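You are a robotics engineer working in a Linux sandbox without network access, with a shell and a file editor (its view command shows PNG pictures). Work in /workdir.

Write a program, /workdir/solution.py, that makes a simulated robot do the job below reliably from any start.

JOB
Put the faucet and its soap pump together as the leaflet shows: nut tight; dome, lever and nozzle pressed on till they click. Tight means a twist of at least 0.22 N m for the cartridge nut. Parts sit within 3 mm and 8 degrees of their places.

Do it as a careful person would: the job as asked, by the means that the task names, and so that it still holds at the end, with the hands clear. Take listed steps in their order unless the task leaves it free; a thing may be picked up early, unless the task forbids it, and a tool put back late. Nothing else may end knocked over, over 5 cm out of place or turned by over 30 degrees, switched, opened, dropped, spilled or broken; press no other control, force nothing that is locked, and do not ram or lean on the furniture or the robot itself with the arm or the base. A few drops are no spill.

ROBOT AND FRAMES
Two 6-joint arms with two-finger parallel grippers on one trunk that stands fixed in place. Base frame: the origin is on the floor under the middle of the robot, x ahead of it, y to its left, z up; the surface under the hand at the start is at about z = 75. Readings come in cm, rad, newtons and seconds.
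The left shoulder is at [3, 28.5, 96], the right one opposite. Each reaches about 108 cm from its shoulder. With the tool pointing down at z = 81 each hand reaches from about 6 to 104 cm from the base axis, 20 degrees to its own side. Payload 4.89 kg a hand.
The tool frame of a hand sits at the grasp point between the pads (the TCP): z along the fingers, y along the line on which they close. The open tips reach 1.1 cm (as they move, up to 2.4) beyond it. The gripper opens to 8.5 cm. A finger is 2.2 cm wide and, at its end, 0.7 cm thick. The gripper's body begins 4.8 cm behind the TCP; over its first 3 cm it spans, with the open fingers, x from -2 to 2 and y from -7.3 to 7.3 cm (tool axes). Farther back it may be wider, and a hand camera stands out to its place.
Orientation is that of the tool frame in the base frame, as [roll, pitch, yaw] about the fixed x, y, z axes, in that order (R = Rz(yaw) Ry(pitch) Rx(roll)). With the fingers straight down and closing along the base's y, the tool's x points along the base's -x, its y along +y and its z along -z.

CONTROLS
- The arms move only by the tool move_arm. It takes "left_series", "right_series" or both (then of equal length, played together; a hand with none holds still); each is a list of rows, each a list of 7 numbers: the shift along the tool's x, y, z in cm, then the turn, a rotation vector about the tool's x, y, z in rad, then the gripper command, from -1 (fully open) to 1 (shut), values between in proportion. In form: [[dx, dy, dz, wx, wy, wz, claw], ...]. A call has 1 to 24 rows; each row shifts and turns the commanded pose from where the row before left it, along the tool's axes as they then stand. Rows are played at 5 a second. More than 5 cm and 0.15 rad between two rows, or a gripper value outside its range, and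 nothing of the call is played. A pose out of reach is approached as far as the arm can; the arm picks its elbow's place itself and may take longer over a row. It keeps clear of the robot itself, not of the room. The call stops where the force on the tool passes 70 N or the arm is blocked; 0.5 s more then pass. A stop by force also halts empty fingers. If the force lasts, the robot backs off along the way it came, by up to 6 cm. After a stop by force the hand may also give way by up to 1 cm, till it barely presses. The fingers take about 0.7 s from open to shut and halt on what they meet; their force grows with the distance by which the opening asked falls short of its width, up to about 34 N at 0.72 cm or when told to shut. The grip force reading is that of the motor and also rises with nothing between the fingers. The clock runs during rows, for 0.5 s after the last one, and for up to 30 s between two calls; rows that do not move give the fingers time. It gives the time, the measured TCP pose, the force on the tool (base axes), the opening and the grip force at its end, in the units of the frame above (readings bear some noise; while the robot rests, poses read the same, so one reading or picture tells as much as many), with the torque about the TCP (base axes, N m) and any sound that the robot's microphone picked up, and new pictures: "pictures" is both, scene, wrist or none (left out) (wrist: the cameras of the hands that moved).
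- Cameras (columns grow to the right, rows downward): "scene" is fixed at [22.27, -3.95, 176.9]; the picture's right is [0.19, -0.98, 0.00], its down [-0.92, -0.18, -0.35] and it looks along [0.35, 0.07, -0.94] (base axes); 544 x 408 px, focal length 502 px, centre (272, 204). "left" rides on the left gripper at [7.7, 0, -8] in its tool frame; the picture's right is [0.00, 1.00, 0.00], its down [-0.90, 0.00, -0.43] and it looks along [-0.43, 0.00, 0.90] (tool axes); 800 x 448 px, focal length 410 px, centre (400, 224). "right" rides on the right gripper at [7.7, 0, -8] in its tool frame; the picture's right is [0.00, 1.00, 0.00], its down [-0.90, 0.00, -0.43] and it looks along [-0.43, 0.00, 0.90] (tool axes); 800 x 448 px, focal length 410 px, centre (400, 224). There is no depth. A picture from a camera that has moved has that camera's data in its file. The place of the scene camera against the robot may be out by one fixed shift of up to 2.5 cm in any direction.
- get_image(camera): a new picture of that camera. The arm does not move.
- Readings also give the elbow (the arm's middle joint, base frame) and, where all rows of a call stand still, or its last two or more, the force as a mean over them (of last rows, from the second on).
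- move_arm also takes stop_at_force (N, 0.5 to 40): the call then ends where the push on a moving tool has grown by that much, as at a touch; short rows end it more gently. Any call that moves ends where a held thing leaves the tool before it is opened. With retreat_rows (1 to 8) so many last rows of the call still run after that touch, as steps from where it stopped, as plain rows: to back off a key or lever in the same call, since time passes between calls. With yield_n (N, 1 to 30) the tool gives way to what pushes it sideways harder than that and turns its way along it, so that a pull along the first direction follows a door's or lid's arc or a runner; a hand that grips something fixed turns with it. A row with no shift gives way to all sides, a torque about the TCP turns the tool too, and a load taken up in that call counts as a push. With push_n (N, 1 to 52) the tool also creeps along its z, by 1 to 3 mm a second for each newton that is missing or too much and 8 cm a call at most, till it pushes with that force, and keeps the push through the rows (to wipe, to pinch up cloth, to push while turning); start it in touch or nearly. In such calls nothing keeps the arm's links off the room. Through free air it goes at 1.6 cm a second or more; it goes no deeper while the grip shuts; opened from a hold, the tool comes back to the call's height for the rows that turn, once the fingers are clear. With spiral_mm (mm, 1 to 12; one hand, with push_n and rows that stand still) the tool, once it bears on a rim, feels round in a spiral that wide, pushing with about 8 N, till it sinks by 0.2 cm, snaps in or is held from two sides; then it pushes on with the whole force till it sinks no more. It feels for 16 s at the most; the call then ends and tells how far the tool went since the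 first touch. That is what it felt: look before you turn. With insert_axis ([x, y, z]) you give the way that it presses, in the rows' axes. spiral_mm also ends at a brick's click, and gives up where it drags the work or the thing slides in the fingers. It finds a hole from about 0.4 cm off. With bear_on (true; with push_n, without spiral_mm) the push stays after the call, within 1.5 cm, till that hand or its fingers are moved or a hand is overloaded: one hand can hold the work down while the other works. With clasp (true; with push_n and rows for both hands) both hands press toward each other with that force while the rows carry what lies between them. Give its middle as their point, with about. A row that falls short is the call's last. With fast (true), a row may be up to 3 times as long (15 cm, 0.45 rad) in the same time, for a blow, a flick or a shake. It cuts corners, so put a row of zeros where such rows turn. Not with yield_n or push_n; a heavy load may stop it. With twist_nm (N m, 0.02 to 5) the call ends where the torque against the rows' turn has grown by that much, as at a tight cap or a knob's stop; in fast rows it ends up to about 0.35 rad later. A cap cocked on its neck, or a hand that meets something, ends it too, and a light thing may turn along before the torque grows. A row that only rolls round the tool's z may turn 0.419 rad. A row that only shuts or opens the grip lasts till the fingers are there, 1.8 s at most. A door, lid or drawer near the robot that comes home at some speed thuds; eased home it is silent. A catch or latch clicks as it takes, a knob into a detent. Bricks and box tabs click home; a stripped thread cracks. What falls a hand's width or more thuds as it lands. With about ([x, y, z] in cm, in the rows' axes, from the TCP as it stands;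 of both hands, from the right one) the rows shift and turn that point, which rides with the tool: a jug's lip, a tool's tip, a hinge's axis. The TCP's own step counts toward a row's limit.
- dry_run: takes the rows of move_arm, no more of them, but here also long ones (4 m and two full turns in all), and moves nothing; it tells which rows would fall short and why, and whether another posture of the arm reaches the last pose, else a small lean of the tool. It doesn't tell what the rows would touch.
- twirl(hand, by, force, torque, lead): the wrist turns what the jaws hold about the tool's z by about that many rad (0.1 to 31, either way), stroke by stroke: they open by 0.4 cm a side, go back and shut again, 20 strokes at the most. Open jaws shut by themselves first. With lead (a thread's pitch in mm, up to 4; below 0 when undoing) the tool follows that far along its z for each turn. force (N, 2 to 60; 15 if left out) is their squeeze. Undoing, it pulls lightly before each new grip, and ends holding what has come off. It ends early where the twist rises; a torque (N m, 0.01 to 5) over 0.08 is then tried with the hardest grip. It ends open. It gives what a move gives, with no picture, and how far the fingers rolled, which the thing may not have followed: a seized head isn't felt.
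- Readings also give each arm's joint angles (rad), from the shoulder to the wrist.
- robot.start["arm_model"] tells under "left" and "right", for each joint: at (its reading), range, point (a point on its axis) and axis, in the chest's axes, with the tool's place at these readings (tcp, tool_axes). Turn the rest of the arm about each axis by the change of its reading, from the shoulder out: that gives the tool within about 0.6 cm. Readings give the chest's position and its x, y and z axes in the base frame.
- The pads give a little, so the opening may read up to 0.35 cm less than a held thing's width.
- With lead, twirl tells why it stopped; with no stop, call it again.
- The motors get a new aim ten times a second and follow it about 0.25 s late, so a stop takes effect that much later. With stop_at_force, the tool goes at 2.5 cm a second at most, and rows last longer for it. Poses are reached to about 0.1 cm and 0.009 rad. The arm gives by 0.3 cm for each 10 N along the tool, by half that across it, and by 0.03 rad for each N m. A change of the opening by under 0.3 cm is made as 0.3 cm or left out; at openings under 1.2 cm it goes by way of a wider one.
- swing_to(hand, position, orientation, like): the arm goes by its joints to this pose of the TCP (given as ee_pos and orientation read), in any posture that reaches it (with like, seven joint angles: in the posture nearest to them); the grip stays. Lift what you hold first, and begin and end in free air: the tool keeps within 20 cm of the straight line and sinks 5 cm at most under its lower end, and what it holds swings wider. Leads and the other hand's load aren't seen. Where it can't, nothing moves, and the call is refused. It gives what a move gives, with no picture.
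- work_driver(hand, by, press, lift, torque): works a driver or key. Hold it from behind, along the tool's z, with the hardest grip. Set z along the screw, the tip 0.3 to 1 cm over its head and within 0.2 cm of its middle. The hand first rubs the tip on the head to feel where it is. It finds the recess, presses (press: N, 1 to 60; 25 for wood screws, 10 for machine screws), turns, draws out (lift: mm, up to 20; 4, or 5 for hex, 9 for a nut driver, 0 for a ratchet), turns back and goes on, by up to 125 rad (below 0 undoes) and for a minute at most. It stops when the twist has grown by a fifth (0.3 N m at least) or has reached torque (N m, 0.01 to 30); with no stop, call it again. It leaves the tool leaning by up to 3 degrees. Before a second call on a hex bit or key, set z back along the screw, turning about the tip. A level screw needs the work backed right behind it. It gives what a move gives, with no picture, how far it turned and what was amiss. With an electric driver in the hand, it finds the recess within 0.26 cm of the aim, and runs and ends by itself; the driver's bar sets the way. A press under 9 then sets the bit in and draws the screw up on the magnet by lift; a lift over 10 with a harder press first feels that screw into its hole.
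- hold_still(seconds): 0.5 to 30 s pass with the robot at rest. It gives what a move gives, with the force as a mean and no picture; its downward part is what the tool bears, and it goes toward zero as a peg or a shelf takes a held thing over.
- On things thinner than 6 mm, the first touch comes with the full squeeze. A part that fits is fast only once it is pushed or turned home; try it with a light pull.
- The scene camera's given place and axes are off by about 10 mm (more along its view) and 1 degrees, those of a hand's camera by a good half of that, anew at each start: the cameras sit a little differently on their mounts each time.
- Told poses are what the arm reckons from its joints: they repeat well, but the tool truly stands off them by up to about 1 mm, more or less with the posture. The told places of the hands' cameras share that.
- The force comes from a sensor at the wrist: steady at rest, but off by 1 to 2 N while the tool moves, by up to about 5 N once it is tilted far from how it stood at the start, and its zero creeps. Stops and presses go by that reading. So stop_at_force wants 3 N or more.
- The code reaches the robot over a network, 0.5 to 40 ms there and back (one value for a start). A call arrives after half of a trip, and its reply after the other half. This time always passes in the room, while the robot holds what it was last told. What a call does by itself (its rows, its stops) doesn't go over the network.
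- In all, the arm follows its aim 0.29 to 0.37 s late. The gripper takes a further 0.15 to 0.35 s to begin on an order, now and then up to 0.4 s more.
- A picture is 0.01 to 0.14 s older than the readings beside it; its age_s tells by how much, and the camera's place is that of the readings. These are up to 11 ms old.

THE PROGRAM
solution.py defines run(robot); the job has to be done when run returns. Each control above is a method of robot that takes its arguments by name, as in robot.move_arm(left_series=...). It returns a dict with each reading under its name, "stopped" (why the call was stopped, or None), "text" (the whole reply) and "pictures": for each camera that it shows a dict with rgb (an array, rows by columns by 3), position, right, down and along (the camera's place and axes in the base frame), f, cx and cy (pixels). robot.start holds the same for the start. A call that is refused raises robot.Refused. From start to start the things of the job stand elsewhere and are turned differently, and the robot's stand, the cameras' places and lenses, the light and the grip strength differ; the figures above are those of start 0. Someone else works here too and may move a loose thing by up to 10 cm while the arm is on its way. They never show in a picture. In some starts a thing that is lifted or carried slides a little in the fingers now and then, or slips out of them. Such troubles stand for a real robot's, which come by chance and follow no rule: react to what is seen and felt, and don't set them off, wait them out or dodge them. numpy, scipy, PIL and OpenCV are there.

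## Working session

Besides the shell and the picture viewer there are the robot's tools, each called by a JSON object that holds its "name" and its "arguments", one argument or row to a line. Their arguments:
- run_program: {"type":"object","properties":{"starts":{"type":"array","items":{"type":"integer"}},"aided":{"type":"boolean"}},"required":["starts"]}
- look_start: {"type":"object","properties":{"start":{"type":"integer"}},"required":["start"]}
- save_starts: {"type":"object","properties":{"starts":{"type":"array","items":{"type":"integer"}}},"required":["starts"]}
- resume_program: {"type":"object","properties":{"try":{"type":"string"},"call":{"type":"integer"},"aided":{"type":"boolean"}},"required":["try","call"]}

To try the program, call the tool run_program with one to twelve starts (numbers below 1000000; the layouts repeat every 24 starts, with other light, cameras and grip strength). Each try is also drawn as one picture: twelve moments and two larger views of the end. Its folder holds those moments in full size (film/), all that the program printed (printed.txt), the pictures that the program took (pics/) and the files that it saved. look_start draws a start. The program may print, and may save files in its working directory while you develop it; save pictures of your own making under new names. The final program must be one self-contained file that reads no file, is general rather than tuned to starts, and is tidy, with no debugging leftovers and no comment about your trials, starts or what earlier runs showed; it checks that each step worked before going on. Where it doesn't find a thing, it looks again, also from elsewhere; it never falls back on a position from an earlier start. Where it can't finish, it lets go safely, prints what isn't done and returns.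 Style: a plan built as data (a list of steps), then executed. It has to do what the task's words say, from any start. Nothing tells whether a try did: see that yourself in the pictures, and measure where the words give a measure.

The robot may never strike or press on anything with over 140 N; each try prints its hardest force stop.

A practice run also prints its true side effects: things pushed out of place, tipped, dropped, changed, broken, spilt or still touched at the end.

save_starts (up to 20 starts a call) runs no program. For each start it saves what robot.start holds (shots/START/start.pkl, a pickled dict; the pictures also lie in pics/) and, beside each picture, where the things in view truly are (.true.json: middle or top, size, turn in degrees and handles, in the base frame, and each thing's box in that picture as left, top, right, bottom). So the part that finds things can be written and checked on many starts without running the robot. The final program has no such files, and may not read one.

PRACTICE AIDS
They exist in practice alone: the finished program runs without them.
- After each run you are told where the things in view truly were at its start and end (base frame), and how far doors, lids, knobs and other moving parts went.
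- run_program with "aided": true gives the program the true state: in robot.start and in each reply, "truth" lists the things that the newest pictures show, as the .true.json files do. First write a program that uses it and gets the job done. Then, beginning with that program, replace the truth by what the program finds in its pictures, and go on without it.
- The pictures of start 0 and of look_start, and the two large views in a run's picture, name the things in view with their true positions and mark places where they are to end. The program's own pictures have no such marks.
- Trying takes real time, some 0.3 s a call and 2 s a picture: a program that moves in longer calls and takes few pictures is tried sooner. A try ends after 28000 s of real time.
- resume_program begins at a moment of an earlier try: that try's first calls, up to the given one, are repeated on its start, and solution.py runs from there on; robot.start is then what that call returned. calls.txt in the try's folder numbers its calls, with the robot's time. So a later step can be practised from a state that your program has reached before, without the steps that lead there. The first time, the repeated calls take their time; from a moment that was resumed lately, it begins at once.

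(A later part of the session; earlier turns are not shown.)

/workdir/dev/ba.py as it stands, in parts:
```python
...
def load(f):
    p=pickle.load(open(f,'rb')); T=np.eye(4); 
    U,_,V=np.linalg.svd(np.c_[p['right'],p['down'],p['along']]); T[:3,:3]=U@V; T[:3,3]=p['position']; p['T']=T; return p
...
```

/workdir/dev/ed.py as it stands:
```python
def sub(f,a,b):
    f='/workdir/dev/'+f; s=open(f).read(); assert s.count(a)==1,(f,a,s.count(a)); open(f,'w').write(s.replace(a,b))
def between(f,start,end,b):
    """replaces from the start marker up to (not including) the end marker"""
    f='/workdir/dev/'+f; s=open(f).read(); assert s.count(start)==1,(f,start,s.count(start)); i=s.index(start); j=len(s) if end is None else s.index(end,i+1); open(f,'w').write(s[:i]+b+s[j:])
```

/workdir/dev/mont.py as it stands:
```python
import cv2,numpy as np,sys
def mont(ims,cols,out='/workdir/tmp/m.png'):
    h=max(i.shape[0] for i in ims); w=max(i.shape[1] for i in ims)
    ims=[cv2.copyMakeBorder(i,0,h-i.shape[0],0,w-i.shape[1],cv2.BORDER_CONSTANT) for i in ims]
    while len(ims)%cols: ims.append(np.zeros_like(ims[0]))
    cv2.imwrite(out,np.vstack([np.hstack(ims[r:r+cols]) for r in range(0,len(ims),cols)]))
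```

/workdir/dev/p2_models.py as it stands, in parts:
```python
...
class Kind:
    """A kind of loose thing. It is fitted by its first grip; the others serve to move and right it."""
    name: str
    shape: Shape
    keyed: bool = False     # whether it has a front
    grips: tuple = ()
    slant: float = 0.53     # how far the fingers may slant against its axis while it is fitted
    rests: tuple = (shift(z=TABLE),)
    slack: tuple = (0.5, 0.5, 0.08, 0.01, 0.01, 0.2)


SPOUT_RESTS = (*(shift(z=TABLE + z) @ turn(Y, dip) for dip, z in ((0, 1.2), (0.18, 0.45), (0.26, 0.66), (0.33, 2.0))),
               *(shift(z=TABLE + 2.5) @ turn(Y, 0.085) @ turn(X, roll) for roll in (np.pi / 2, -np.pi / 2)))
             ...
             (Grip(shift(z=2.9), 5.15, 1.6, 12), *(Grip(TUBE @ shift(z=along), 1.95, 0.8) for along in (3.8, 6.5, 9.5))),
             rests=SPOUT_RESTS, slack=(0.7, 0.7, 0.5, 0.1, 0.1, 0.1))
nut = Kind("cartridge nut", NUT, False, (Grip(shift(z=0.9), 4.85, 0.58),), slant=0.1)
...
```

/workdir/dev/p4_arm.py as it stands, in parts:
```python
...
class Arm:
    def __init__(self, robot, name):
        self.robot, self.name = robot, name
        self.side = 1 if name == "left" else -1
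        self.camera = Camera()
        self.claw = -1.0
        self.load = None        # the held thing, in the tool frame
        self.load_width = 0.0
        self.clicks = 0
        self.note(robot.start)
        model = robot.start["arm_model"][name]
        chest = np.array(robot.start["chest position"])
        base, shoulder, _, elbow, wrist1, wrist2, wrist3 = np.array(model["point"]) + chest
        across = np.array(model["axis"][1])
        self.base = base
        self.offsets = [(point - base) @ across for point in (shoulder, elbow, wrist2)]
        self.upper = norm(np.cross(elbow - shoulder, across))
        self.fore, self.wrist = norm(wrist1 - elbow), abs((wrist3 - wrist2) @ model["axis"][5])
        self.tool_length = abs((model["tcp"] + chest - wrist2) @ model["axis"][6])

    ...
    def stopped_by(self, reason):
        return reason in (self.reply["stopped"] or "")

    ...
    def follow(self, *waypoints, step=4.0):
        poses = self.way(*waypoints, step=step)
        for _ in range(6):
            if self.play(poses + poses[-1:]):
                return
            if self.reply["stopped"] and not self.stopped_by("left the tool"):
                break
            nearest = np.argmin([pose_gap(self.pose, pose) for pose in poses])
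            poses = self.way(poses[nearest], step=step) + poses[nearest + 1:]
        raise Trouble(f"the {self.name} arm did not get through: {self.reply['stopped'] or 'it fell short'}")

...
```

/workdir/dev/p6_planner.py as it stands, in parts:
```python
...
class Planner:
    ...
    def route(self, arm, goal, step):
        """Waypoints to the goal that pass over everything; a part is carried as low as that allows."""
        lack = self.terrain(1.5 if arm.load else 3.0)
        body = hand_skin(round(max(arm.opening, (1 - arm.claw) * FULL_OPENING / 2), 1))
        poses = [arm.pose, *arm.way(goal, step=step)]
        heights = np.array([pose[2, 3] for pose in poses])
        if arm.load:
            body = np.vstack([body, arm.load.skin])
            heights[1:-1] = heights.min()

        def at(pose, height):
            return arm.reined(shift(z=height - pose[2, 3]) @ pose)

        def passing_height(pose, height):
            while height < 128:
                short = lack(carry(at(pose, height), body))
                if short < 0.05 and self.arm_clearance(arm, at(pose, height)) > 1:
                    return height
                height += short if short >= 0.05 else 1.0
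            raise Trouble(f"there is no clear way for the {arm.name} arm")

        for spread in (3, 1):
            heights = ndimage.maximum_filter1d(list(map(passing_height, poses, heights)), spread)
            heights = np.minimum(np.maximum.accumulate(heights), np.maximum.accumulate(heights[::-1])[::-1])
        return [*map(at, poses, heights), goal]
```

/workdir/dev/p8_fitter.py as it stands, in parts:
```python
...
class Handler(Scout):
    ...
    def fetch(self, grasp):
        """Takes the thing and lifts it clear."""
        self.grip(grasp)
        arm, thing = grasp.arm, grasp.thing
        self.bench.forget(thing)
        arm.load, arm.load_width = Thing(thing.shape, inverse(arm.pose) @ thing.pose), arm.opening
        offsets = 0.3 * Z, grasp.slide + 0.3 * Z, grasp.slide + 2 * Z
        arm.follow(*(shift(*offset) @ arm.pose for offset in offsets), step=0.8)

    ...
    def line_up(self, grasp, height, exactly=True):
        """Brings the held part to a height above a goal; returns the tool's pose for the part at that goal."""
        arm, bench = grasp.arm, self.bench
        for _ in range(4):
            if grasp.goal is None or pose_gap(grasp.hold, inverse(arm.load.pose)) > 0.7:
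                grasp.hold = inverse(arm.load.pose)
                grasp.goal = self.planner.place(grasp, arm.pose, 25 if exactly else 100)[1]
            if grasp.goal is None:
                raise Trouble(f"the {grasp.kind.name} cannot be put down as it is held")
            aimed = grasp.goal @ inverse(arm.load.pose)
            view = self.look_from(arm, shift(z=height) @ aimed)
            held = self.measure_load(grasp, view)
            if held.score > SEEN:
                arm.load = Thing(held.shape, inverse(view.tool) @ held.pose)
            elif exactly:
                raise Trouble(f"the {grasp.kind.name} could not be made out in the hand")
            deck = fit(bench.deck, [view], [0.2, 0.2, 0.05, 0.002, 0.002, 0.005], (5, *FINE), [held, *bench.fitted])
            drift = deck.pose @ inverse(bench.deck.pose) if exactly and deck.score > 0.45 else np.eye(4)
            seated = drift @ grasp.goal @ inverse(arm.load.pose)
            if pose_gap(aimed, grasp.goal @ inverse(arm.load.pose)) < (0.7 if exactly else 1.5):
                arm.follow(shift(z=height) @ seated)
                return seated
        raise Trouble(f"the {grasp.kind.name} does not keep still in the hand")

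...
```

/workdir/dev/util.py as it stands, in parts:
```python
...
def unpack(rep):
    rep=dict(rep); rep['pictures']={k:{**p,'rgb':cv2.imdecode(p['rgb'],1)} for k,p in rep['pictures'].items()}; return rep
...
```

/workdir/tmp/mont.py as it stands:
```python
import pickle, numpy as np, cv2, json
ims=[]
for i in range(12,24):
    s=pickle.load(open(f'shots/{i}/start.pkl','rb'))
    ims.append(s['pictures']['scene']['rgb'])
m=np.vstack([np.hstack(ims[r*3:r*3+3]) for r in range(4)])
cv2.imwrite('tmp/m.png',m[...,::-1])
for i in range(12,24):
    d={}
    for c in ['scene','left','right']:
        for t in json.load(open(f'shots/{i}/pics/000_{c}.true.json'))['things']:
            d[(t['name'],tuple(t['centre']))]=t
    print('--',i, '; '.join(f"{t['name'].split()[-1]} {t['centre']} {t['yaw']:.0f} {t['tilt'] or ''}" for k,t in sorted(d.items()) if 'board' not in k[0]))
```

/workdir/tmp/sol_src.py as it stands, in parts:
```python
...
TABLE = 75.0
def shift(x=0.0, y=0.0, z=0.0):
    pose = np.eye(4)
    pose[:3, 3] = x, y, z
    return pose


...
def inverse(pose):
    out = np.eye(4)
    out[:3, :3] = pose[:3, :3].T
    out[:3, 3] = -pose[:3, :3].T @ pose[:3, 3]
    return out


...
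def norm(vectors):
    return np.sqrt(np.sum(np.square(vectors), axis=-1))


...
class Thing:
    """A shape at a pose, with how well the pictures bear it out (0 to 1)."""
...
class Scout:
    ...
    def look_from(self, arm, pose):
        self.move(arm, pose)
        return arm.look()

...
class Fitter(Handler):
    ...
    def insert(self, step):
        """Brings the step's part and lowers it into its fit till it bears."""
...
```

```bash
cd /workdir && grep -n "" runs/023_start31/dev.txt | cut -c1-230 | sed -n 1,60p; cat dev/util.py dev/raw.py
```

```text
1:[0] STEP find the deck and the parts 0
2:[44] STEP lower bearing ring over the body 0
3:[44] CHOOSE bearing ring right cost 3.4 at [ 64.17 -25.    75.02] open 1.4 grip 0 slant 0.0 goal [72.  4. 83.] 0.0 spin 180.0 slide [0. 0.] cpu 1.9
4:[46]   fit RING 0.89 moved [ 0.01 -0.03  0.  ] [ 0.  -0.1  0.1] in deck [ 7.41 28.54 -6.98]
5:[46]   fit RING 0.89 moved [ 0.01 -0.   -0.  ] [ 0. -0.  0.] in deck [ 7.4  28.54 -6.98]
6:[48] move_arm r 12 {'stop_at_force': 5.0} pos [64.14, -25.04, 78.73] F [0.0, -0.9, 0.6] w 6.53 0.1 
7:[49] move_arm r 5 {'stop_at_force': 5.0} pos [64.18, -25.04, 77.25] F [0.2, -0.2, 0.3] w 6.53 0.1 
8:[50]   fit RING 0.87 moved [ 0.03  0.01 -0.02] [ 0.  -0.1  0. ] in deck [ 7.37 28.54 -7.  ]
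9:[51] move_arm r 1 {} pos [64.18, -25.04, 77.27] F [0.1, -0.1, 0.2] w 5.21 33.8 
10:[55]   fit RING 0.85 moved [ 0.01 -0.01 -0.  ] [ 0.2 -0.3  0. ] in deck [-0.01  0.06  9.4 ]
11:[55]   fit DECK 0.8 moved [ 0.   -0.    0.02] [ 0. -0. -0.] in deck [ 0.   -0.    0.02]
12:[57] move_arm r 3 {'stop_at_force': 5.0} pos [71.67, 3.54, 92.78] F [0.2, -0.4, 0.4] w 5.21 33.5 
13:[58] move_arm r 17 {'stop_at_force': 5.0} pos [71.68, 3.53, 86.06] F [-0.3, -0.4, 0.4] w 5.21 33.7 
14:[59] move_arm r 1 {} pos [71.68, 3.53, 86.06] F [0.1, -0.6, 0.6] w 6.07 0.2 
15:[61]   fit RING 0.86 moved [0.06 0.04 0.2 ] [0.8 0.1 0.1] in deck [0.06 0.04 1.  ]
16:[61]   fit RING 0.81 moved [ 0.09  0.07 -0.16] [ 0.2 -0.2 -0. ] in deck [0.09 0.07 1.24]
17:[61] STEP make room for the spout 0
18:[61] CHOOSE bearing ring right cost 12.7 at [62.06 -2.08 75.03] open 1.4 grip 0 slant 15.0 goal [72.  4. 88.] 0.0 spin -150.0 slide [ 0.  -1.5] cpu 3.6
19:[61] CHOOSE bearing ring right cost 59.6 at [62.06 -2.08 75.03] open 1.4 grip 0 slant 15.0 goal [56. -7. 75.] 0.0 spin -165.0 slide [-3.46 -2.  ] cpu 4.1
20:[61] CHOOSE bearing ring right cost 3.4 at [62.06 -2.08 75.03] open 1.4 grip 0 slant 0.0 goal [56. -7. 75.] 0.0 spin -180.0 slide [0. 0.] cpu 1.0
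21:[61] CHOOSE spout right cost 8.3 at [62.06  9.16 75.78] open 1.4 grip 1 slant 31.0 goal [ 71. -19.  76.] 14.0 spin 0.0 slide [0. 0.] cpu 16.3
22:[63]   fit SPOUT 0.64 moved [ 0.02  0.01 -0.04] [-0.2 -0.6  0.1] in deck [ 9.53 -5.64 -6.26]
23:[63]   fit RING 0.84 moved [ 0.01  0.02 -0.  ] [ 0. -0.  0.] in deck [ 9.52  5.57 -6.97]
24:[63]   fit SPOUT 0.63 moved [-0.01  0.02  0.01] [0.2 0.1 0.1] in deck [ 9.5  -5.64 -6.25]
25:[65] move_arm r 13 {'stop_at_force': 5.0} pos [61.3, 3.18, 80.05] F [-0.7, -0.8, -0.2] w 3.36 0.0 
26:[66] move_arm r 5 {'stop_at_force': 5.0} pos [62.03, 2.91, 78.74] F [-0.6, -1.2, -0.4] w 3.36 0.1 
27:[67]   fit SPOUT 0.69 moved [ 0.47 -0.33  0.72] [-0.5 -0.4  0.1] in deck [ 9.77 -4.96 -5.69]
28:[67] TROUBLE the spout is no longer between the fingers
29:[74]   fit SPOUT_REST 0.84 moved [ 0.02  0.04 -0.  ] [-0.   0.   0.1] in deck [  0.6  -16.96  -6.99]
30:[74]   fit DOME 0.69 moved [-0.04  0.   -0.  ] [-0.  0. -0.] in deck [-11.62  -2.26  -6.94]
31:[81] EXAMINE spout at [62.94  1.2  77.65] -> 0.59 [63.03  1.23 77.59] lean 15.0 cpu 8
32:[81] CHOOSE bearing ring right cost 12.7 at [62.06 -2.08 75.03] open 1.4 grip 0 slant 15.0 goal [72.  4. 88.] 0.0 spin -150.0 slide [ 0.  -1.5] cpu 2.9
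33:[81] CHOOSE bearing ring right cost 58.1 at [62.06 -2.08 75.03] open 1.4 grip 0 slant 15.0 goal [56. -7. 75.] 0.0 spin -165.0 slide [-3.46 -2.  ] cpu 3.9
34:[81] CHOOSE bearing ring right cost 3.4 at [62.06 -2.08 75.03] open 1.4 grip 0 slant 0.0 goal [56. -7. 75.] 0.0 spin -180.0 slide [0. 0.] cpu 0.8
35:[81] CHOOSE spout right cost 8.5 at [62.01  9.14 75.72] open 1.4 grip 1 slant 31.0 goal [ 68. -18.  76.] 14.0 spin 180.0 slide [0. 0.] cpu 15.0
36:[84]   fit SPOUT 0.77 moved [0.01 0.01 0.11] [-0.6 -0.1 -0.2] in deck [ 9.57 -5.59 -6.18]
37:[84]   fit SPOUT 0.77 moved [-0.   -0.   -0.01] [-0.1 -0.   0.1] in deck [ 9.57 -5.59 -6.19]
38:[86] move_arm r 13 {'stop_at_force': 5.0} pos [61.31, 2.94, 80.11] F [-0.8, -0.7, -0.5] w 3.36 0.0 
39:[87] move_arm r 5 {'stop_at_force': 5.0} pos [62.05, 2.89, 78.78] F [-0.5, -1.1, 0.2] w 3.36 0.1 
40:[88]   fit SPOUT 0.78 moved [ 0.01  0.07 -0.02] [ 0.7 -0.5  0. ] in deck [ 9.49 -5.59 -6.2 ]
41:[89] move_arm r 1 {} pos [62.05, 2.9, 78.8] F [-0.1, -1.0, 0.4] w 2.09 33.8 
42:[93]   fit SPOUT 0.73 moved [ 0.07  0.22 -0.34] [ 1.7 -1.  -0.1] in deck [ 3.87 21.01 -5.19]
43:[93]   fit SPOUT 0.7 moved [ 0.09  0.19 -0.34] [ 1.3 -1.3 -0.1] in deck [ 3.9  21.03 -5.2 ]
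44:[93]   fit SPOUT 0.54 moved [-0.19 -0.16  0.15] [ 1.  -0.3  0.7] in deck [ 3.9  20.97 -5.26]
45:[93]   fit SPOUT 0.4 moved [-0.44 -0.47  0.49] [0.  1.3 2. ] in deck [ 3.87 20.91 -5.46]
46:[93]   fit SPOUT 0.24 moved [-0.62 -0.61  0.62] [-1.3  3.9  3.6] in deck [ 3.68 20.86 -5.91]
47:[93]   fit SPOUT 0.24 moved [ 0.24  0.39 -0.43] [ 0.7 -2.  -1.8] in deck [ 4.04 21.06 -4.73]
48:[93]   fit SPOUT 0.16 moved [ 0.22  0.24 -0.42] [-0.2 -0.6 -0.1] in deck [ 3.86 21.82 -5.21]
49:[93]   fit SPOUT 0.3 moved [-0.1   0.08 -0.29] [ 0.4 -1.  -0. ] in deck [ 3.68 21.64 -5.61]
50:[93]   fit SPOUT 0.35 moved [-0.41 -0.29  0.16] [0.1 0.4 1.6] in deck [ 3.7  21.55 -5.69]
51:[93]   fit SPOUT 0.25 moved [-0.29 -0.45  0.2 ] [-0.4 -1.1  2.1] in deck [ 3.53 21.77 -6.3 ]
52:[93]   fit SPOUT 0.19 moved [-0.24  0.52  0.12] [ 2.1  1.7 -4.2] in deck [ 3.9  21.42 -3.97]
53:[93]   fit SPOUT 0.47 moved [ 0.04 -0.09  0.13] [0.  1.2 0.9] in deck [ 4.16 20.41 -4.83]
54:[93]   fit SPOUT 0.38 moved [ 0.01 -0.31  0.48] [0.  2.2 1.8] in deck [ 4.05 20.56 -5.09]
55:[93]   fit SPOUT 0.18 moved [ 0.01 -0.3   0.55] [-0.6  3.1  2. ] in deck [ 3.7  20.67 -5.63]
56:[93]   fit SPOUT 0.14 moved [-0.07  0.02  0.44] [-0.   3.3 -0.1] in deck [ 3.05 20.65 -6.34]
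57:[93]   fit SPOUT 0.51 moved [ 0.31  0.24 -0.37] [ 0.2 -0.6 -0.1] in deck [ 4.18 20.45 -4.79]
58:[93]   fit SPOUT 0.08 moved [-0.01 -0.18  0.25] [-0.4  2.1  1.3] in deck [ 1.61 24.91 -9.03]
59:[93]   fit SPOUT 0.06 moved [ 0.14 -0.   -0.03] [ 0.1 -0.4 -0.3] in deck [ 3.04 25.49 -9.6 ]
60:[93]   fit SPOUT 0.1 moved [-0.1  -0.19  0.71] [-3.1  4.5  0.2] in deck [ 0.22 24.51 -7.88]
import sys,glob,pickle,json,time,types; sys.path.insert(0,'/workdir/dev')
from mont import mont
import numpy as np,cv2
np.set_printoptions(precision=2,suppress=True,linewidth=200)
def source(): return ''.join(open(f).read() for f in sorted(glob.glob('/workdir/dev/p[0-9]_*.py')))
def module():
    m=types.ModuleType('sol'); sys.modules['sol']=m; open('/workdir/tmp/sol_src.py','w').write(source()); exec(compile(source(),'/workdir/tmp/sol_src.py','exec'),m.__dict__)
    init=m.View.__init__
    def new(s,pic,*a,**k): init(s,pic,*a,**k); s.rgb=pic['rgb']
    m.View.__init__=new
    return m
def unpack(rep):
    rep=dict(rep); rep['pictures']={k:{**p,'rgb':cv2.imdecode(p['rgb'],1)} for k,p in rep['pictures'].items()}; return rep
def loadlog(run): return [(n,k,unpack(r)) for n,k,r in pickle.load(open(glob.glob(f'/workdir/runs/{run}*/log.pkl')[0],'rb'))]
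def toolpose(S,rep,h):
    P=S.shift(*rep[h+'_ee_pos']); P[:3,:3]=S.Rotation.from_euler('xyz',rep[h+'_orientation']).as_matrix(); return P
def views_of(S,log,cams=None):
    cams=cams or {'left':S.Camera(),'right':S.Camera()}; out=[]; last=log[0][2]
    for i,(n,k,r) in enumerate(log[1:],1):
        if 'left_ee_pos' in r: last=r
        for h,p in r['pictures'].items():
            if h!='scene':
                v=S.View(p,cams[h],toolpose(S,last,h),last[h+'_grip_width']); v.hand=h; v.call=i; v.truth=r.get('truth'); out.append(v)
    return out,cams
def overlay(S,v,things,crop=None,size=390,screens=()):
    im=np.ascontiguousarray(v.rgb[...,::-1]); M=np.array([[1.,0,0],[0,1,0]])
    if crop is not None:
        t=things[0]; c=v.project(t.middle); w=crop*v.focal/S.norm(t.middle-v.eye); s=size/(2*w)
        M=np.array([[-s,0,s*(c[0]+w)],[0,-s,s*(c[1]+w)]]); im=cv2.warpAffine(im,M,(size,size),flags=cv2.INTER_CUBIC)
    else: im=im.copy()
    for k,t in enumerate(things):
        P,_=v.outline(t,screens)
        for q in v.project(S.carry(t.pose,P))@M[:,:2].T+M[:,2]: cv2.circle(im,(int(round(q[0])),int(round(q[1]))),0 if crop is None else 1,[(255,0,255),(0,0,255),(255,255,0)][k%3],-1)
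    return im
def truth_things(S,truth):
    """Things from a truth list (spout pose approximate)."""
    out={}
    shapes={'bearing ring':'RING','swivel spout':'SPOUT','faucet cartridge':'CARTRIDGE','soap pump':'PUMP','cartridge nut':'NUT','dome cover':'DOME','faucet lever':'LEVER','pump nozzle':'NOZZLE','spout rest':'SPOUT_REST','pump block':'PUMP_BLOCK'}
    mids={'SPOUT':(7.35,0,4.2),'LEVER':(3.05,0,1.95),'NOZZLE':(2.25,0,1.2),'CARTRIDGE':(0.17,0,3.24)}
    for t in truth:
        if t['name'] in shapes:
            n=shapes[t['name']]; sh=getattr(S,n); m=mids.get(n,(0,0,t['size'][2]/2))
            P=S.shift(*t['centre'])@S.turn(S.Z,np.radians(t['yaw']-90))@S.turn(S.Y,np.radians(t.get('tilt',0)))@S.shift(*-np.array(m,float))
            out[n+('2' if n in out else '')]=S.Thing(sh,P); out[list(out)[-1]].tilt=t.get('tilt',0)
    return out
def load009(S,st):
    log=[(n,k,unpack(r)) for n,k,r in pickle.load(open(f'/workdir/runs/009_start{st}/log.pkl','rb'))]
    cal=pickle.load(open(f'/workdir/tmp/cal009_{st}.pkl','rb'))
    vs,cams=views_of(S,log)
    for h in cams: cams[h].correction=cal['cam'][h]
    truth=[]
    for l in [log[0][2]['truth']]+[v.truth or [] for v in vs]:
        for t in l:
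            if not any(u['name']==t['name'] and np.linalg.norm(np.subtract(u['centre'],t['centre']))<1 for u in truth): truth.append(t)
    return vs,S.Thing(S.DECK,cal['deck']['right']),truth
def fitdims(S,make,par,cases,widths=(5,3,2,1.5,1,1),fixed=(),prior=.5):
    """make(**par)->solids ; cases: list of (pose, views, screens)"""
    par=dict(par); keys=[k for k in par if k not in fixed]
    def pts(par,eye):
        sol=make(**par); runs=[r for so in sol for r in so.edges(eye,.3)]
        return sol,np.vstack([r[0] for r in runs]),np.vstack([r[1] for r in runs])
    for w in widths:
        A=[];B=[]
        for pose,views,screens in cases:
            for v in views:
                eye=S.carry(S.inverse(pose),v.eye); sol,P,D=pts(par,eye)
                vis=~S.Shape(sol,step=3).hides(P,eye); vis[vis]=v.shows(S.carry(pose,P[vis]),screens)
                if vis.sum()<3: continue
                Pw=S.carry(pose,P[vis]); n,r,tr=v.match(Pw,D[vis]@pose[:3,:3].T,w); uv=v.project(Pw); J=[]
                for k in keys:
                    for e in (1e-4,-1e-4):
                        _,P2,_=pts({**par,k:par[k]+e},eye)
                        if len(P2)==len(P): break
                    J.append(((v.project(S.carry(pose,P2[vis]))-uv)*n).sum(1)/e)
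                ww=np.sqrt(tr/(tr+.3)); A.append(np.array(J).T*ww[:,None]); B.append(r*ww)
        A=np.vstack(A);B=np.concatenate(B)
        dx=np.linalg.solve(A.T@A+np.eye(len(keys))*(w/prior)**2*4,A.T@B)
        for k,d in zip(keys,dx): par[k]+=d
    print({k:round(float(v),2) for k,v in par.items()},'rms',B.std().round(2)); return par
"""raw.py scale run:call ... -> plain wrist pictures side by side"""
from util import *
ims=[]; sc=float(sys.argv[1])
for a in sys.argv[2:]:
    run,calls=a.split(':'); log=pickle.load(open(glob.glob(f'/workdir/runs/{run}')[0]+'/log.pkl','rb'))
    for c in map(int,calls.split(',')):
        n,k,r=log[c]; im=unpack(r)['pictures'][k['camera']]['rgb'][::-1,::-1,::-1]
        im=cv2.resize(im if sc>0 else im[:,140:660],None,fx=abs(sc),fy=abs(sc),interpolation=cv2.INTER_AREA); cv2.putText(im,f'{run[4:]} {c}',(5,im.shape[0]-6),0,.5,(0,255,255),1); ims.append(im)
mont(ims,min(len(ims),1600//ims[0].shape[1]))
```

```bash
cd /workdir && python dev/show.py 023_start43 61 84 && python - <<'E'
import sys; sys.path.insert(0,'/workdir/dev')
from util import *
log=pickle.load(open('/workdir/runs/023_start43/log.pkl','rb'))
ims=[]
for c in (61,84,91,93,95,96):
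    n,k,r=log[c]
    if n!='get_image': 
        print(c,n); continue
    im=unpack(r)['pictures'][k['camera']]['rgb'][::-1,::-1,::-1]
    h,w=im.shape[:2]
    im=cv2.resize(im[60:360,250:550],None,fx=1.7,fy=1.7,interpolation=cv2.INTER_CUBIC); ims.append(im)
cv2.imwrite('/workdir/tmp/a.png',np.hstack(ims[:3]))
print([ (i,l[0]) for i,l in enumerate(log) if 84<i<97])
E
```

```text
91 move_arm
93 move_arm
95 move_arm
[(85, 'move_arm'), (86, 'move_arm'), (87, 'get_image'), (88, 'move_arm'), (89, 'get_image'), (90, 'move_arm'), (91, 'move_arm'), (92, 'get_image'), (93, 'move_arm'), (94, 'get_image'), (95, 'move_arm'), (96, 'get_image')]
```

View /workdir/tmp/a.png

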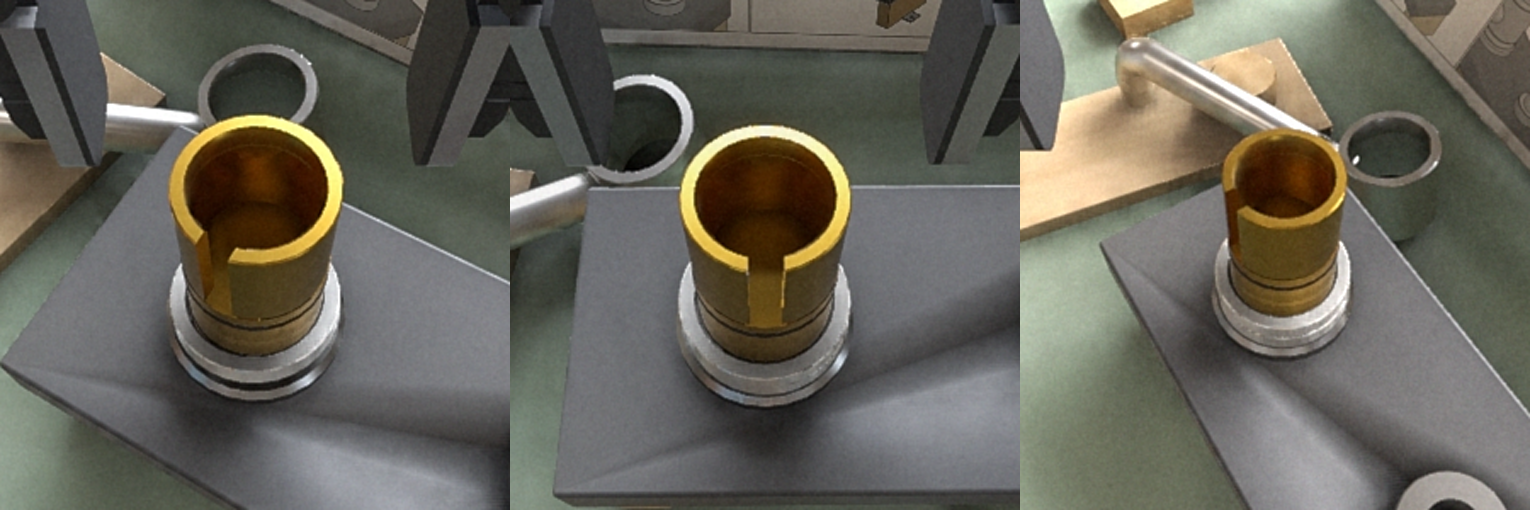

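```bash
cd /workdir && for d in runs/01[3-9]_* runs/02*; do [ -f $d/dev.txt ] || continue; awk -v n=$(basename $d) '/STEP lower/{f=1} /STEP make room/{f=0} f&&/move_arm . 1[5-9] /{l=$0; sub(/.*pos /,"",l); a=l} f&&/fit RING/{r1=r2; r2=$4" "$(NF)} END{print n, substr(a,1,75), "|", r1, r2}' $d/dev.txt; done
```

```text
013_start0  |  
013_start1  |  
013_start10  |  
013_start11  |  
013_start12  |  
013_start2  |  
013_start3  |  
013_start5  |  
013_start6  |  
013_start7  |  
013_start8  |  
013_start9  |  
014_start13  |  
014_start14  |  
014_start16  |  
014_start18  |  
014_start19  |  
014_start2  |  
014_start21  |  
014_start23  |  
015_start0 [66.56, -1.49, 86.07] F [0.2, -0.1, 0.8] w 5.16 33.5  | 0.88 0.92] 0.68 1.44]
015_start12 [56.61, 3.56, 86.06] F [-0.7, 1.7, -0.4] w 5.13 23.5 stopped in row 17 (rig | 0.9 0.93] 0.77 ]
015_start17 [61.43, -1.39, 86.12] F [-0.1, -0.3, 0.3] w 5.21 26.6  | 0.81 0.95] 0.72 1.35]
015_start2 [73.49, 6.58, 86.08] F [0.5, 0.6, 0.4] w 5.21 27.9  | 0.81 0.93] 0.78 1.25]
015_start22 [56.43, -6.53, 86.0] F [-0.3, 0.3, 0.6] w 5.16 30.1  | 0.82 0.95] 0.8 1.26]
015_start4 [56.62, -1.53, 86.0] F [0.0, -0.3, 0.3] w 5.12 41.1 stopped in row 17 (righ | 0.9 0.91] 0.8 ]
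015_start7 [71.45, 3.51, 87.92] F [1.4, 0.0, 0.1] w 5.18 32.3 stopped in row 14 (right | 0.87 0.92] 0.81 1.28]
015_start9 [73.45, -3.58, 86.14] F [0.1, 0.2, 0.9] w 5.0 37.6  | 0.87 0.91] 0.82 1.19]
016_start0 [66.65, -1.45, 85.98] F [0.2, -0.2, 0.5] w 5.16 33.4  | 0.94 0.94] 0.86 1.24]
016_start12 [56.6, 3.6, 86.13] F [-0.2, 1.0, 0.2] w 5.17 24.7  | 0.78 0.95] 0.82 1.46]
016_start22 [56.49, -6.46, 85.95] F [2.7, -3.0, 3.3] w 5.16 29.3  | 0.86 0.95] 0.83 1.22]
016_start25 [56.44, 3.51, 85.97] F [0.1, -0.6, 1.1] w 5.12 30.8  | 0.91 0.87] 0.81 1.36]
016_start27 [66.45, -16.53, 86.13] F [-0.4, -0.1, 1.4] w 5.0 28.8 stopped in row 17 (ri | 0.93 0.92] 0.78 1.33]
016_start29 [61.45, 8.53, 86.15] F [1.0, -0.6, 0.3] w 5.04 30.7 stopped in row 17 (left | 0.89 0.94] 0.66 1.45]
021_start108 [56.4, 3.44, 86.06] F [-0.4, -1.0, 0.6] w 5.05 24.0  | 0.84 0.85] 0.82 ]
021_start29 [61.46, 8.56, 86.18] F [0.7, -0.3, 0.5] w 5.04 31.0 stopped in row 16 (left | 0.88 0.96] 0.64 1.44]
021_start30 [71.55, 3.48, 86.12] F [0.3, 0.4, -0.3] w 5.07 28.6  | 0.92 0.95] 0.78 1.33]
021_start32 [66.56, -11.42, 86.21] F [0.5, -0.5, 0.8] w 5.13 39.3 stopped in row 17 (ri | 0.93 0.95] 0.86 1.25]
021_start34 [66.43, -6.48, 87.27] F [1.7, 0.7, -1.3] w 5.16 26.8 stopped in row 15 (rig | 0.91 0.94] 0.89 1.22]
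021_start35 [56.51, 3.48, 86.0] F [-0.5, 0.5, -0.4] w 5.09 31.0  | 0.91 0.89] 0.82 1.29]
021_start37 [71.56, 3.59, 86.14] F [0.5, 0.0, 0.1] w 5.15 25.7  | 0.89 ] 0.69 1.42]
021_start38 [66.56, 8.54, 85.87] F [0.0, -0.4, 0.2] w 5.13 36.3  | 0.89 0.98] 0.86 1.24]
021_start39 [66.39, 3.44, 85.97] F [0.2, -0.7, 0.6] w 5.16 34.6  | 0.92 0.92] 0.8 ]
021_start95 [56.5, -6.51, 86.05] F [-0.3, 0.2, 3.9] w 5.2 40.3  | 0.88 0.85] 0.83 1.25]
022_start26 [73.29, 6.46, 86.76] F [1.2, 0.3, -1.0] w 5.2 37.6 stopped in row 17 (left  | 0.9 0.93] 0.88 1.24]
022_start40 [66.52, -6.48, 86.09] F [-0.6, 1.4, 1.8] w 5.11 37.0  | 0.85 0.94] 0.74 1.34]
022_start42 [66.51, -1.48, 85.94] F [0.2, 0.5, 2.2] w 5.07 30.3  | 0.93 0.92] 0.84 1.18]
023_start28 [56.64, -1.37, 85.93] F [-0.2, -0.2, 0.2] w 5.11 42.8  | 0.92 0.99] 0.91 1.19]
023_start31 [71.68, 3.53, 86.06] F [-0.3, -0.4, 0.4] w 5.21 33.7  | 0.86 ] 0.81 1.24]
023_start33 [73.57, -3.45, 86.27] F [-1.3, 1.9, 0.8] w 5.2 35.6  | 0.92 0.86] 0.79 ]
023_start40 [66.43, -6.53, 86.18] F [2.9, 2.0, 2.8] w 5.16 37.0  | 0.84 1.01] 0.82 1.34]
023_start41 [61.47, -1.44, 86.11] F [2.8, 1.6, 1.4] w 5.2 27.1  | 0.9 0.93] 0.87 1.24]
023_start42 [66.48, -1.49, 85.95] F [0.1, -0.2, 0.3] w 5.07 30.7  | 0.94 0.93] 0.93 1.12]
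023_start43 [66.54, 3.45, 87.55] F [-0.1, -1.0, -2.0] w 5.18 35.3 stopped in row 15 (ri | 0.8 ] 0.73 ]
023_start44 [66.54, 3.57, 86.16] F [-1.1, -0.7, 2.2] w 5.13 38.6  | 0.92 0.92] 0.81 ]
023_start45 [66.69, -6.5, 86.03] F [-0.4, 0.6, 3.8] w 5.18 28.6  | 0.9 0.92] 0.84 1.32]
```

```bash
cd /workdir && grep -v "  fit" runs/023_start31/dev.txt | cut -c1-230 | sed -n 28,60p; python - <<'E'
import pickle
log=pickle.load(open('/workdir/runs/023_start31/log.pkl','rb'))
for i,(n,k,r) in enumerate(log):
    if 124<=i<=140 and n=='move_arm':
        h='left' if 'left_series' in k else 'right'
        print(i,h,len(k[h+'_series']),r[h+'_ee_pos'],r[h+'_force'],r[h+'_torque'],r[h+'_grip_width'],r['stopped'],r.get('heard'))
E
```

```text
[103] EXAMINE spout at [ 67.54 -25.49  77.79] -> 0.63 [ 67.56 -25.48  77.72] lean 15.0 cpu 6
[103] CHOOSE bearing ring right cost 3.3 at [62.06 -2.08 75.03] open 1.4 grip 0 slant 0.0 goal [59. -7. 75.] 0.0 spin -180.0 slide [0. 0.] cpu 0.6
[104] move_arm r 1 {} pos [68.94, -30.07, 93.93] F [0.4, 0.1, 0.5] w 6.6 0.1 
[108] move_arm r 13 {'stop_at_force': 5.0} pos [62.13, -2.09, 78.77] F [-0.2, -0.2, 0.9] w 6.6 0.1 
[109] move_arm r 5 {'stop_at_force': 5.0} pos [62.05, -2.03, 77.19] F [0.4, -0.4, 0.3] w 6.6 0.1 
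[111] move_arm r 1 {} pos [62.05, -2.03, 77.2] F [0.5, -0.5, 0.6] w 5.16 33.9 
[116] move_arm r 6 {'stop_at_force': 3.5} pos [58.39, -7.47, 77.19] F [-0.1, 0.1, 0.9] w 5.16 33.0 stopped in row 6 (right hand): touch
[117] move_arm r 1 {} pos [58.39, -7.47, 77.19] F [0.0, -0.2, 0.7] w 6.05 0.1 
[124] EXAMINE bearing ring at [58.53 -7.51 75.33] -> 0.81 [58.45 -7.44 75.42] lean 0.0 cpu 0
[124] CHOOSE dome left cost 3.4 at [83.26  5.77 75.06] open 1.4 grip 0 slant 0.0 goal [72.  4. 89.] 0.0 spin 150.0 slide [0. 0.] cpu 0.5
[124] STEP spout over the body 0
[124] CHOOSE spout right cost 4.0 at [ 67.48 -17.53  75.76] open 1.4 grip 0 slant 15.0 goal [72.  4. 84.] 0.0 spin 0.0 slide [0. 0.] cpu 0.4
[128] move_arm r 12 {'stop_at_force': 5.0} pos [67.42, -18.73, 80.53] F [0.2, -0.3, 0.8] w 6.53 0.1 
[129] move_arm r 5 {'stop_at_force': 5.0} pos [67.51, -18.39, 79.01] F [0.4, -0.2, 0.6] w 6.53 0.1 
[131] move_arm r 1 {} pos [67.5, -18.4, 79.02] F [0.6, -0.2, 0.8] w 5.04 33.4 
[135] move_arm r 3 {} pos [71.96, 3.52, 94.15] F [0.6, -0.4, 0.3] w 3.41 2.1 stopped in row 3 (right hand): the held thing left the tool; the commanded pose is now the measured one
[135] TROUBLE the part slipped out of the fingers
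[136] move_arm r 1 {} pos [71.95, 3.52, 94.17] F [0.4, -0.6, 0.3] w 0.0 27.2 heard: thud
[137] move_arm r 1 {} pos [71.95, 3.52, 94.18] F [0.3, -0.3, 0.3] w 0.0 27.2 
[150] EXAMINE spout at [90.95 -7.61 77.82] -> 0.31 [ 92.13 -11.84  81.1 ] lean 113.0 cpu 19
[157] EXAMINE spout at [90.64 -1.59 77.73] -> 0.32 [91.85 -4.37 80.3 ] lean 134.0 cpu 23
[164] EXAMINE spout at [90.22  5.43 77.7 ] -> 0.3 [90.97  9.81 80.67] lean 102.0 cpu 20
[203] EXAMINE spout at [ 96.42 -49.68  77.88] -> 0.29 [ 93.52 -53.05  84.02] lean 72.0 cpu 30
[210] EXAMINE spout at [90.22  5.59 78.12] -> 0.25 [90.32  0.33 83.05] lean 127.0 cpu 27
[217] EXAMINE spout at [90.75 -0.15 77.7 ] -> 0.22 [89.1   4.77 83.46] lean 125.0 cpu 31
[256] EXAMINE spout at [ 96.76 -49.67  77.9 ] -> 0.32 [ 92.78 -54.72  83.32] lean 98.0 cpu 20
[263] EXAMINE spout at [90.4   5.45 77.79] -> 0.25 [90.48  5.91 77.86] lean 12.0 cpu 22
[270] EXAMINE spout at [90.68  1.29 77.74] -> 0.21 [90.7   1.7  82.75] lean 53.0 cpu 31
[270] TROUBLE the spout was not found
125 right 9 [67.52, -20.25, 85.83] [0.3, -0.7, 0.9] [0.05, 0.03, 0.01] 6.53 None None
127 right 2 [67.56, -19.99, 85.28] [0.3, -0.7, 0.8] [0.06, 0.04, 0.01] 6.53 None None
128 right 12 [67.42, -18.73, 80.53] [0.2, -0.3, 0.8] [-0.01, 0.02, 0.0] 6.53 None None
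129 right 5 [67.51, -18.39, 79.01] [0.4, -0.2, 0.6] [0.0, 0.04, 0.0] 6.53 None None
131 right 1 [67.5, -18.4, 79.02] [0.6, -0.2, 0.8] [-0.04, 0.06, 0.01] 5.04 None None
132 right 6 [67.51, -18.4, 81.14] [1.1, 0.1, 0.8] [-0.05, 0.07, 0.0] 5.04 None None
133 right 24 [70.7, -1.17, 94.96] [0.6, -0.4, -1.8] [0.08, -0.02, 0.01] 5.04 None None
134 right 6 [71.23, 3.55, 95.36] [-10.0, -3.3, 11.1] [-0.17, 0.58, 0.01] 5.04 None None
135 right 3 [71.96, 3.52, 94.15] [0.6, -0.4, 0.3] [0.04, 0.08, 0.01] 3.41 stopped in row 3 (right hand): the held thing left the tool; the commanded pose is now the measured one None
136 right 1 [71.95, 3.52, 94.17] [0.4, -0.6, 0.3] [0.07, 0.06, 0.01] 0.0 None thud
137 right 1 [71.95, 3.52, 94.18] [0.3, -0.3, 0.3] [0.03, 0.05, 0.01] 0.0 None None
138 right 5 [71.85, 3.5, 99.13] [0.3, -0.1, 0.1] [-0.02, 0.04, 0.0] 0.0 None None
139 right 19 [49.88, -45.52, 110.41] [0.5, -0.4, 0.8] [-0.01, 0.04, 0.0] 0.0 None None
140 left 15 [62.79, 6.99, 107.51] [0.2, -0.6, 0.2] [0.09, 0.07, 0.03] 8.52 None None
```

```bash
cd /workdir && cat dev/t25.py; python dev/t25.py 2>&1 | tail -60; cat dev/slips.py
```

```text
import glob,re,numpy as np
for d in sorted(glob.glob('/workdir/runs/01[56]*')+glob.glob('/workdir/runs/02*')):
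    L=open(d+'/dev.txt').read().split('\n'); held=False; first=None
    for i,l in enumerate(L):
        m=re.match(r'\[(\d+)\] move_arm \w 1 \{\}.* w ([\d.]+) ([\d.]+)',l)
        if m and float(m[3])>15 and float(m[2])>.3 and not held: held=True; first=None; continue
        m=re.match(r'\[(\d+)\]   fit (\w+) ([\d.]+) moved \[(.*?)\] \[(.*?)\] in deck \[(.*?)\]',l)
        if held and m and m[2]!='DECK':
            fs=[re.match(r'\[(\d+)\]   fit (\w+) ([\d.]+) moved \[(.*?)\] \[(.*?)\] in deck \[(.*?)\]',x) for x in L[i:i+140] if x.startswith(f'[{m[1]}]   fit {m[2]}')]
            b=max(fs,key=lambda x:float(x[3])); b=b if float(b[3])>float(m[3])+.06 else m
            p0=np.array(m[6].split(),float)-np.array(m[4].split(),float); p=np.array(b[6].split(),float)
            if abs(p[2]-p0[2])>.35 or np.abs(np.array(m[5].split(),float)).max()>6: print(d[-11:],m[1],m[2],m[3],b[3],'dz',round(p[2]-p0[2],2),m[5])
            held=False
        if 'TROUBLE' in l or 'STEP' in l: held=False
015_start22 72 SPOUT 0.58 0.69 dz 0.44 -0.7 -1.1  1.1
015_start22 303 NOZZLE 0.84 0.84 dz -0.01  0.7  0.9 -8.5
/015_start7 71 SPOUT 0.16 0.71 dz -1.93 -1.4  1.8 -1.8
/015_start9 99 SPOUT 0.58 0.82 dz 0.08 5.1 6.2 3.2
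016_start22 240 NOZZLE 0.6 0.82 dz -0.04  0.1  0.3 -6.9
21_start108 73 SPOUT 0.8 0.92 dz 0.52 -0.1 -0.7  0.9
021_start30 230 NOZZLE 0.88 0.88 dz 0.04 -1.2 -0.3  6.1
022_start42 223 SPOUT 0.55 0.69 dz 0.52  0.3  5.9 -0.9
022_start42 367 SPOUT 0.93 0.93 dz 0.4 -0.1  1.7  0.8
023_start33 158 CARTRIDGE 0.81 0.81 dz -0.22 0.5 0.  6.2
023_start43 256 PUMP 0.68 0.68 dz -0.47  0.2 -0.4  0.1
from util import *
for d in sorted(glob.glob(f'/workdir/runs/{sys.argv[1]}*')):
    log=pickle.load(open(d+'/log.pkl','rb'))
    for i,(n,k,r) in enumerate(log):
        if 'left the tool' in (r.get('stopped') or ''):
            h='left' if 'left_series' in k else 'right'
            j=max(j for j in range(i) if log[j][0]=='move_arm' and len(log[j][1].get(h+'_series',[]))==1)
            g=log[j][2]
            print(d.split('/')[-1],i,h,'grip at',g[h+'_ee_pos'],'w',g[h+'_grip_width'],'lost at',r[h+'_ee_pos'],'dt',round(r['time_s']-g['time_s'],1),'w',r[h+'_grip_width'],r['stopped'][:18],r.get('heard'))
```

```bash
cd /workdir && python - <<'E'
import pickle,glob,numpy as np
for d in sorted(glob.glob('runs/01[56]*')+glob.glob('runs/02*')):
    log=pickle.load(open(d+'/log.pkl','rb'))
    for i,(n,k,r) in enumerate(log):
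        if n=='move_arm' and set(k)<= {'left_series','right_series','pictures'}:
            h='left' if 'left_series' in k else 'right'
            f=np.linalg.norm(r[h+'_force'])
            if f>7: print(d[5:],i,h,len(k[h+'_series']),r[h+'_ee_pos'],r[h+'_force'],r[h+'_grip_width'],(r['stopped'] or '')[:40])
E
```

```text
015_start0 115 left 6 [74.54, 5.99, 80.83] [6.0, 1.1, -6.0] 5.2 
022_start42 424 right 11 [47.86, -6.75, 88.55] [-12.7, -3.4, 4.2] 7.39 stopped in row 11 (right hand): the forc
022_start42 467 right 11 [47.85, -6.76, 88.55] [-10.6, -2.7, 2.4] 7.28 stopped in row 11 (right hand): the forc
022_start42 482 right 15 [47.86, -6.84, 88.45] [-8.3, -2.3, 2.8] 7.6 stopped in row 15 (right hand): the forc
023_start31 134 right 6 [71.23, 3.55, 95.36] [-10.0, -3.3, 11.1] 5.04 
```

```bash
cd /workdir && python - <<'E'
import sys; sys.path.insert(0,'dev')
from ed import *
sub('p2_models.py',"""    rests: tuple = (shift(z=TABLE),)
""","""    sag: float = 0.0        # how far it may slide down between the pads and still be held
    rests: tuple = (shift(z=TABLE),)
""")
sub('p2_models.py',"             rests=SPOUT_RESTS, slack","             sag=2.5, rests=SPOUT_RESTS, slack")
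sub('p4_arm.py',"""        self.load_width = 0.0
""","""        self.load_width = self.load_sag = 0.0
""")
sub('p4_arm.py',"""            if self.reply["stopped"] and not self.stopped_by("left the tool"):
                break
""","""            if norm(self.reply[f"{self.name}_force"]) > 10 or self.reply["stopped"] and not self.stopped_by("left the tool"):
                break
""")
sub('p6_planner.py',"body = np.vstack([body, arm.load.skin])","body = np.vstack([body, arm.load.skin, arm.load.skin + arm.load_sag * Z])")
sub('p8_fitter.py',"""        arm.load, arm.load_width = Thing(thing.shape, inverse(arm.pose) @ thing.pose), arm.opening
""","""        arm.load = Thing(thing.shape, inverse(arm.pose) @ thing.pose)
        arm.load_width, arm.load_sag = arm.opening, grasp.kind.sag * (grasp.grip is grasp.kind.grips[0])
""")
sub('p8_fitter.py',"view = self.look_from(arm, shift(z=height) @ aimed)","view = self.look_from(arm, shift(z=height + arm.load_sag) @ aimed)")
E
grep -n "changes = \[shift" -A3 dev/p8_fitter.py
```

```text
78:            changes = [shift(x, 0, z) for x in (0, -0.7, 0.7) for z in (0, 0.7, 1.4, 2.1, -0.7)]
79-            changes += [shift(z=z) @ turn(Y, pitch) @ turn(Z, spin) for pitch in np.arange(-7, 8) * 0.15 for z in (0, 0.7)
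80-                        for spin in ((0, -0.25, 0.25) if grasp.kind.keyed and not z else (0,))]
81-            rough = sorted((fitted(pads @ change @ inverse(pads) @ known, (20, 15, 11, 8, 5, 3)) for change in changes),
```

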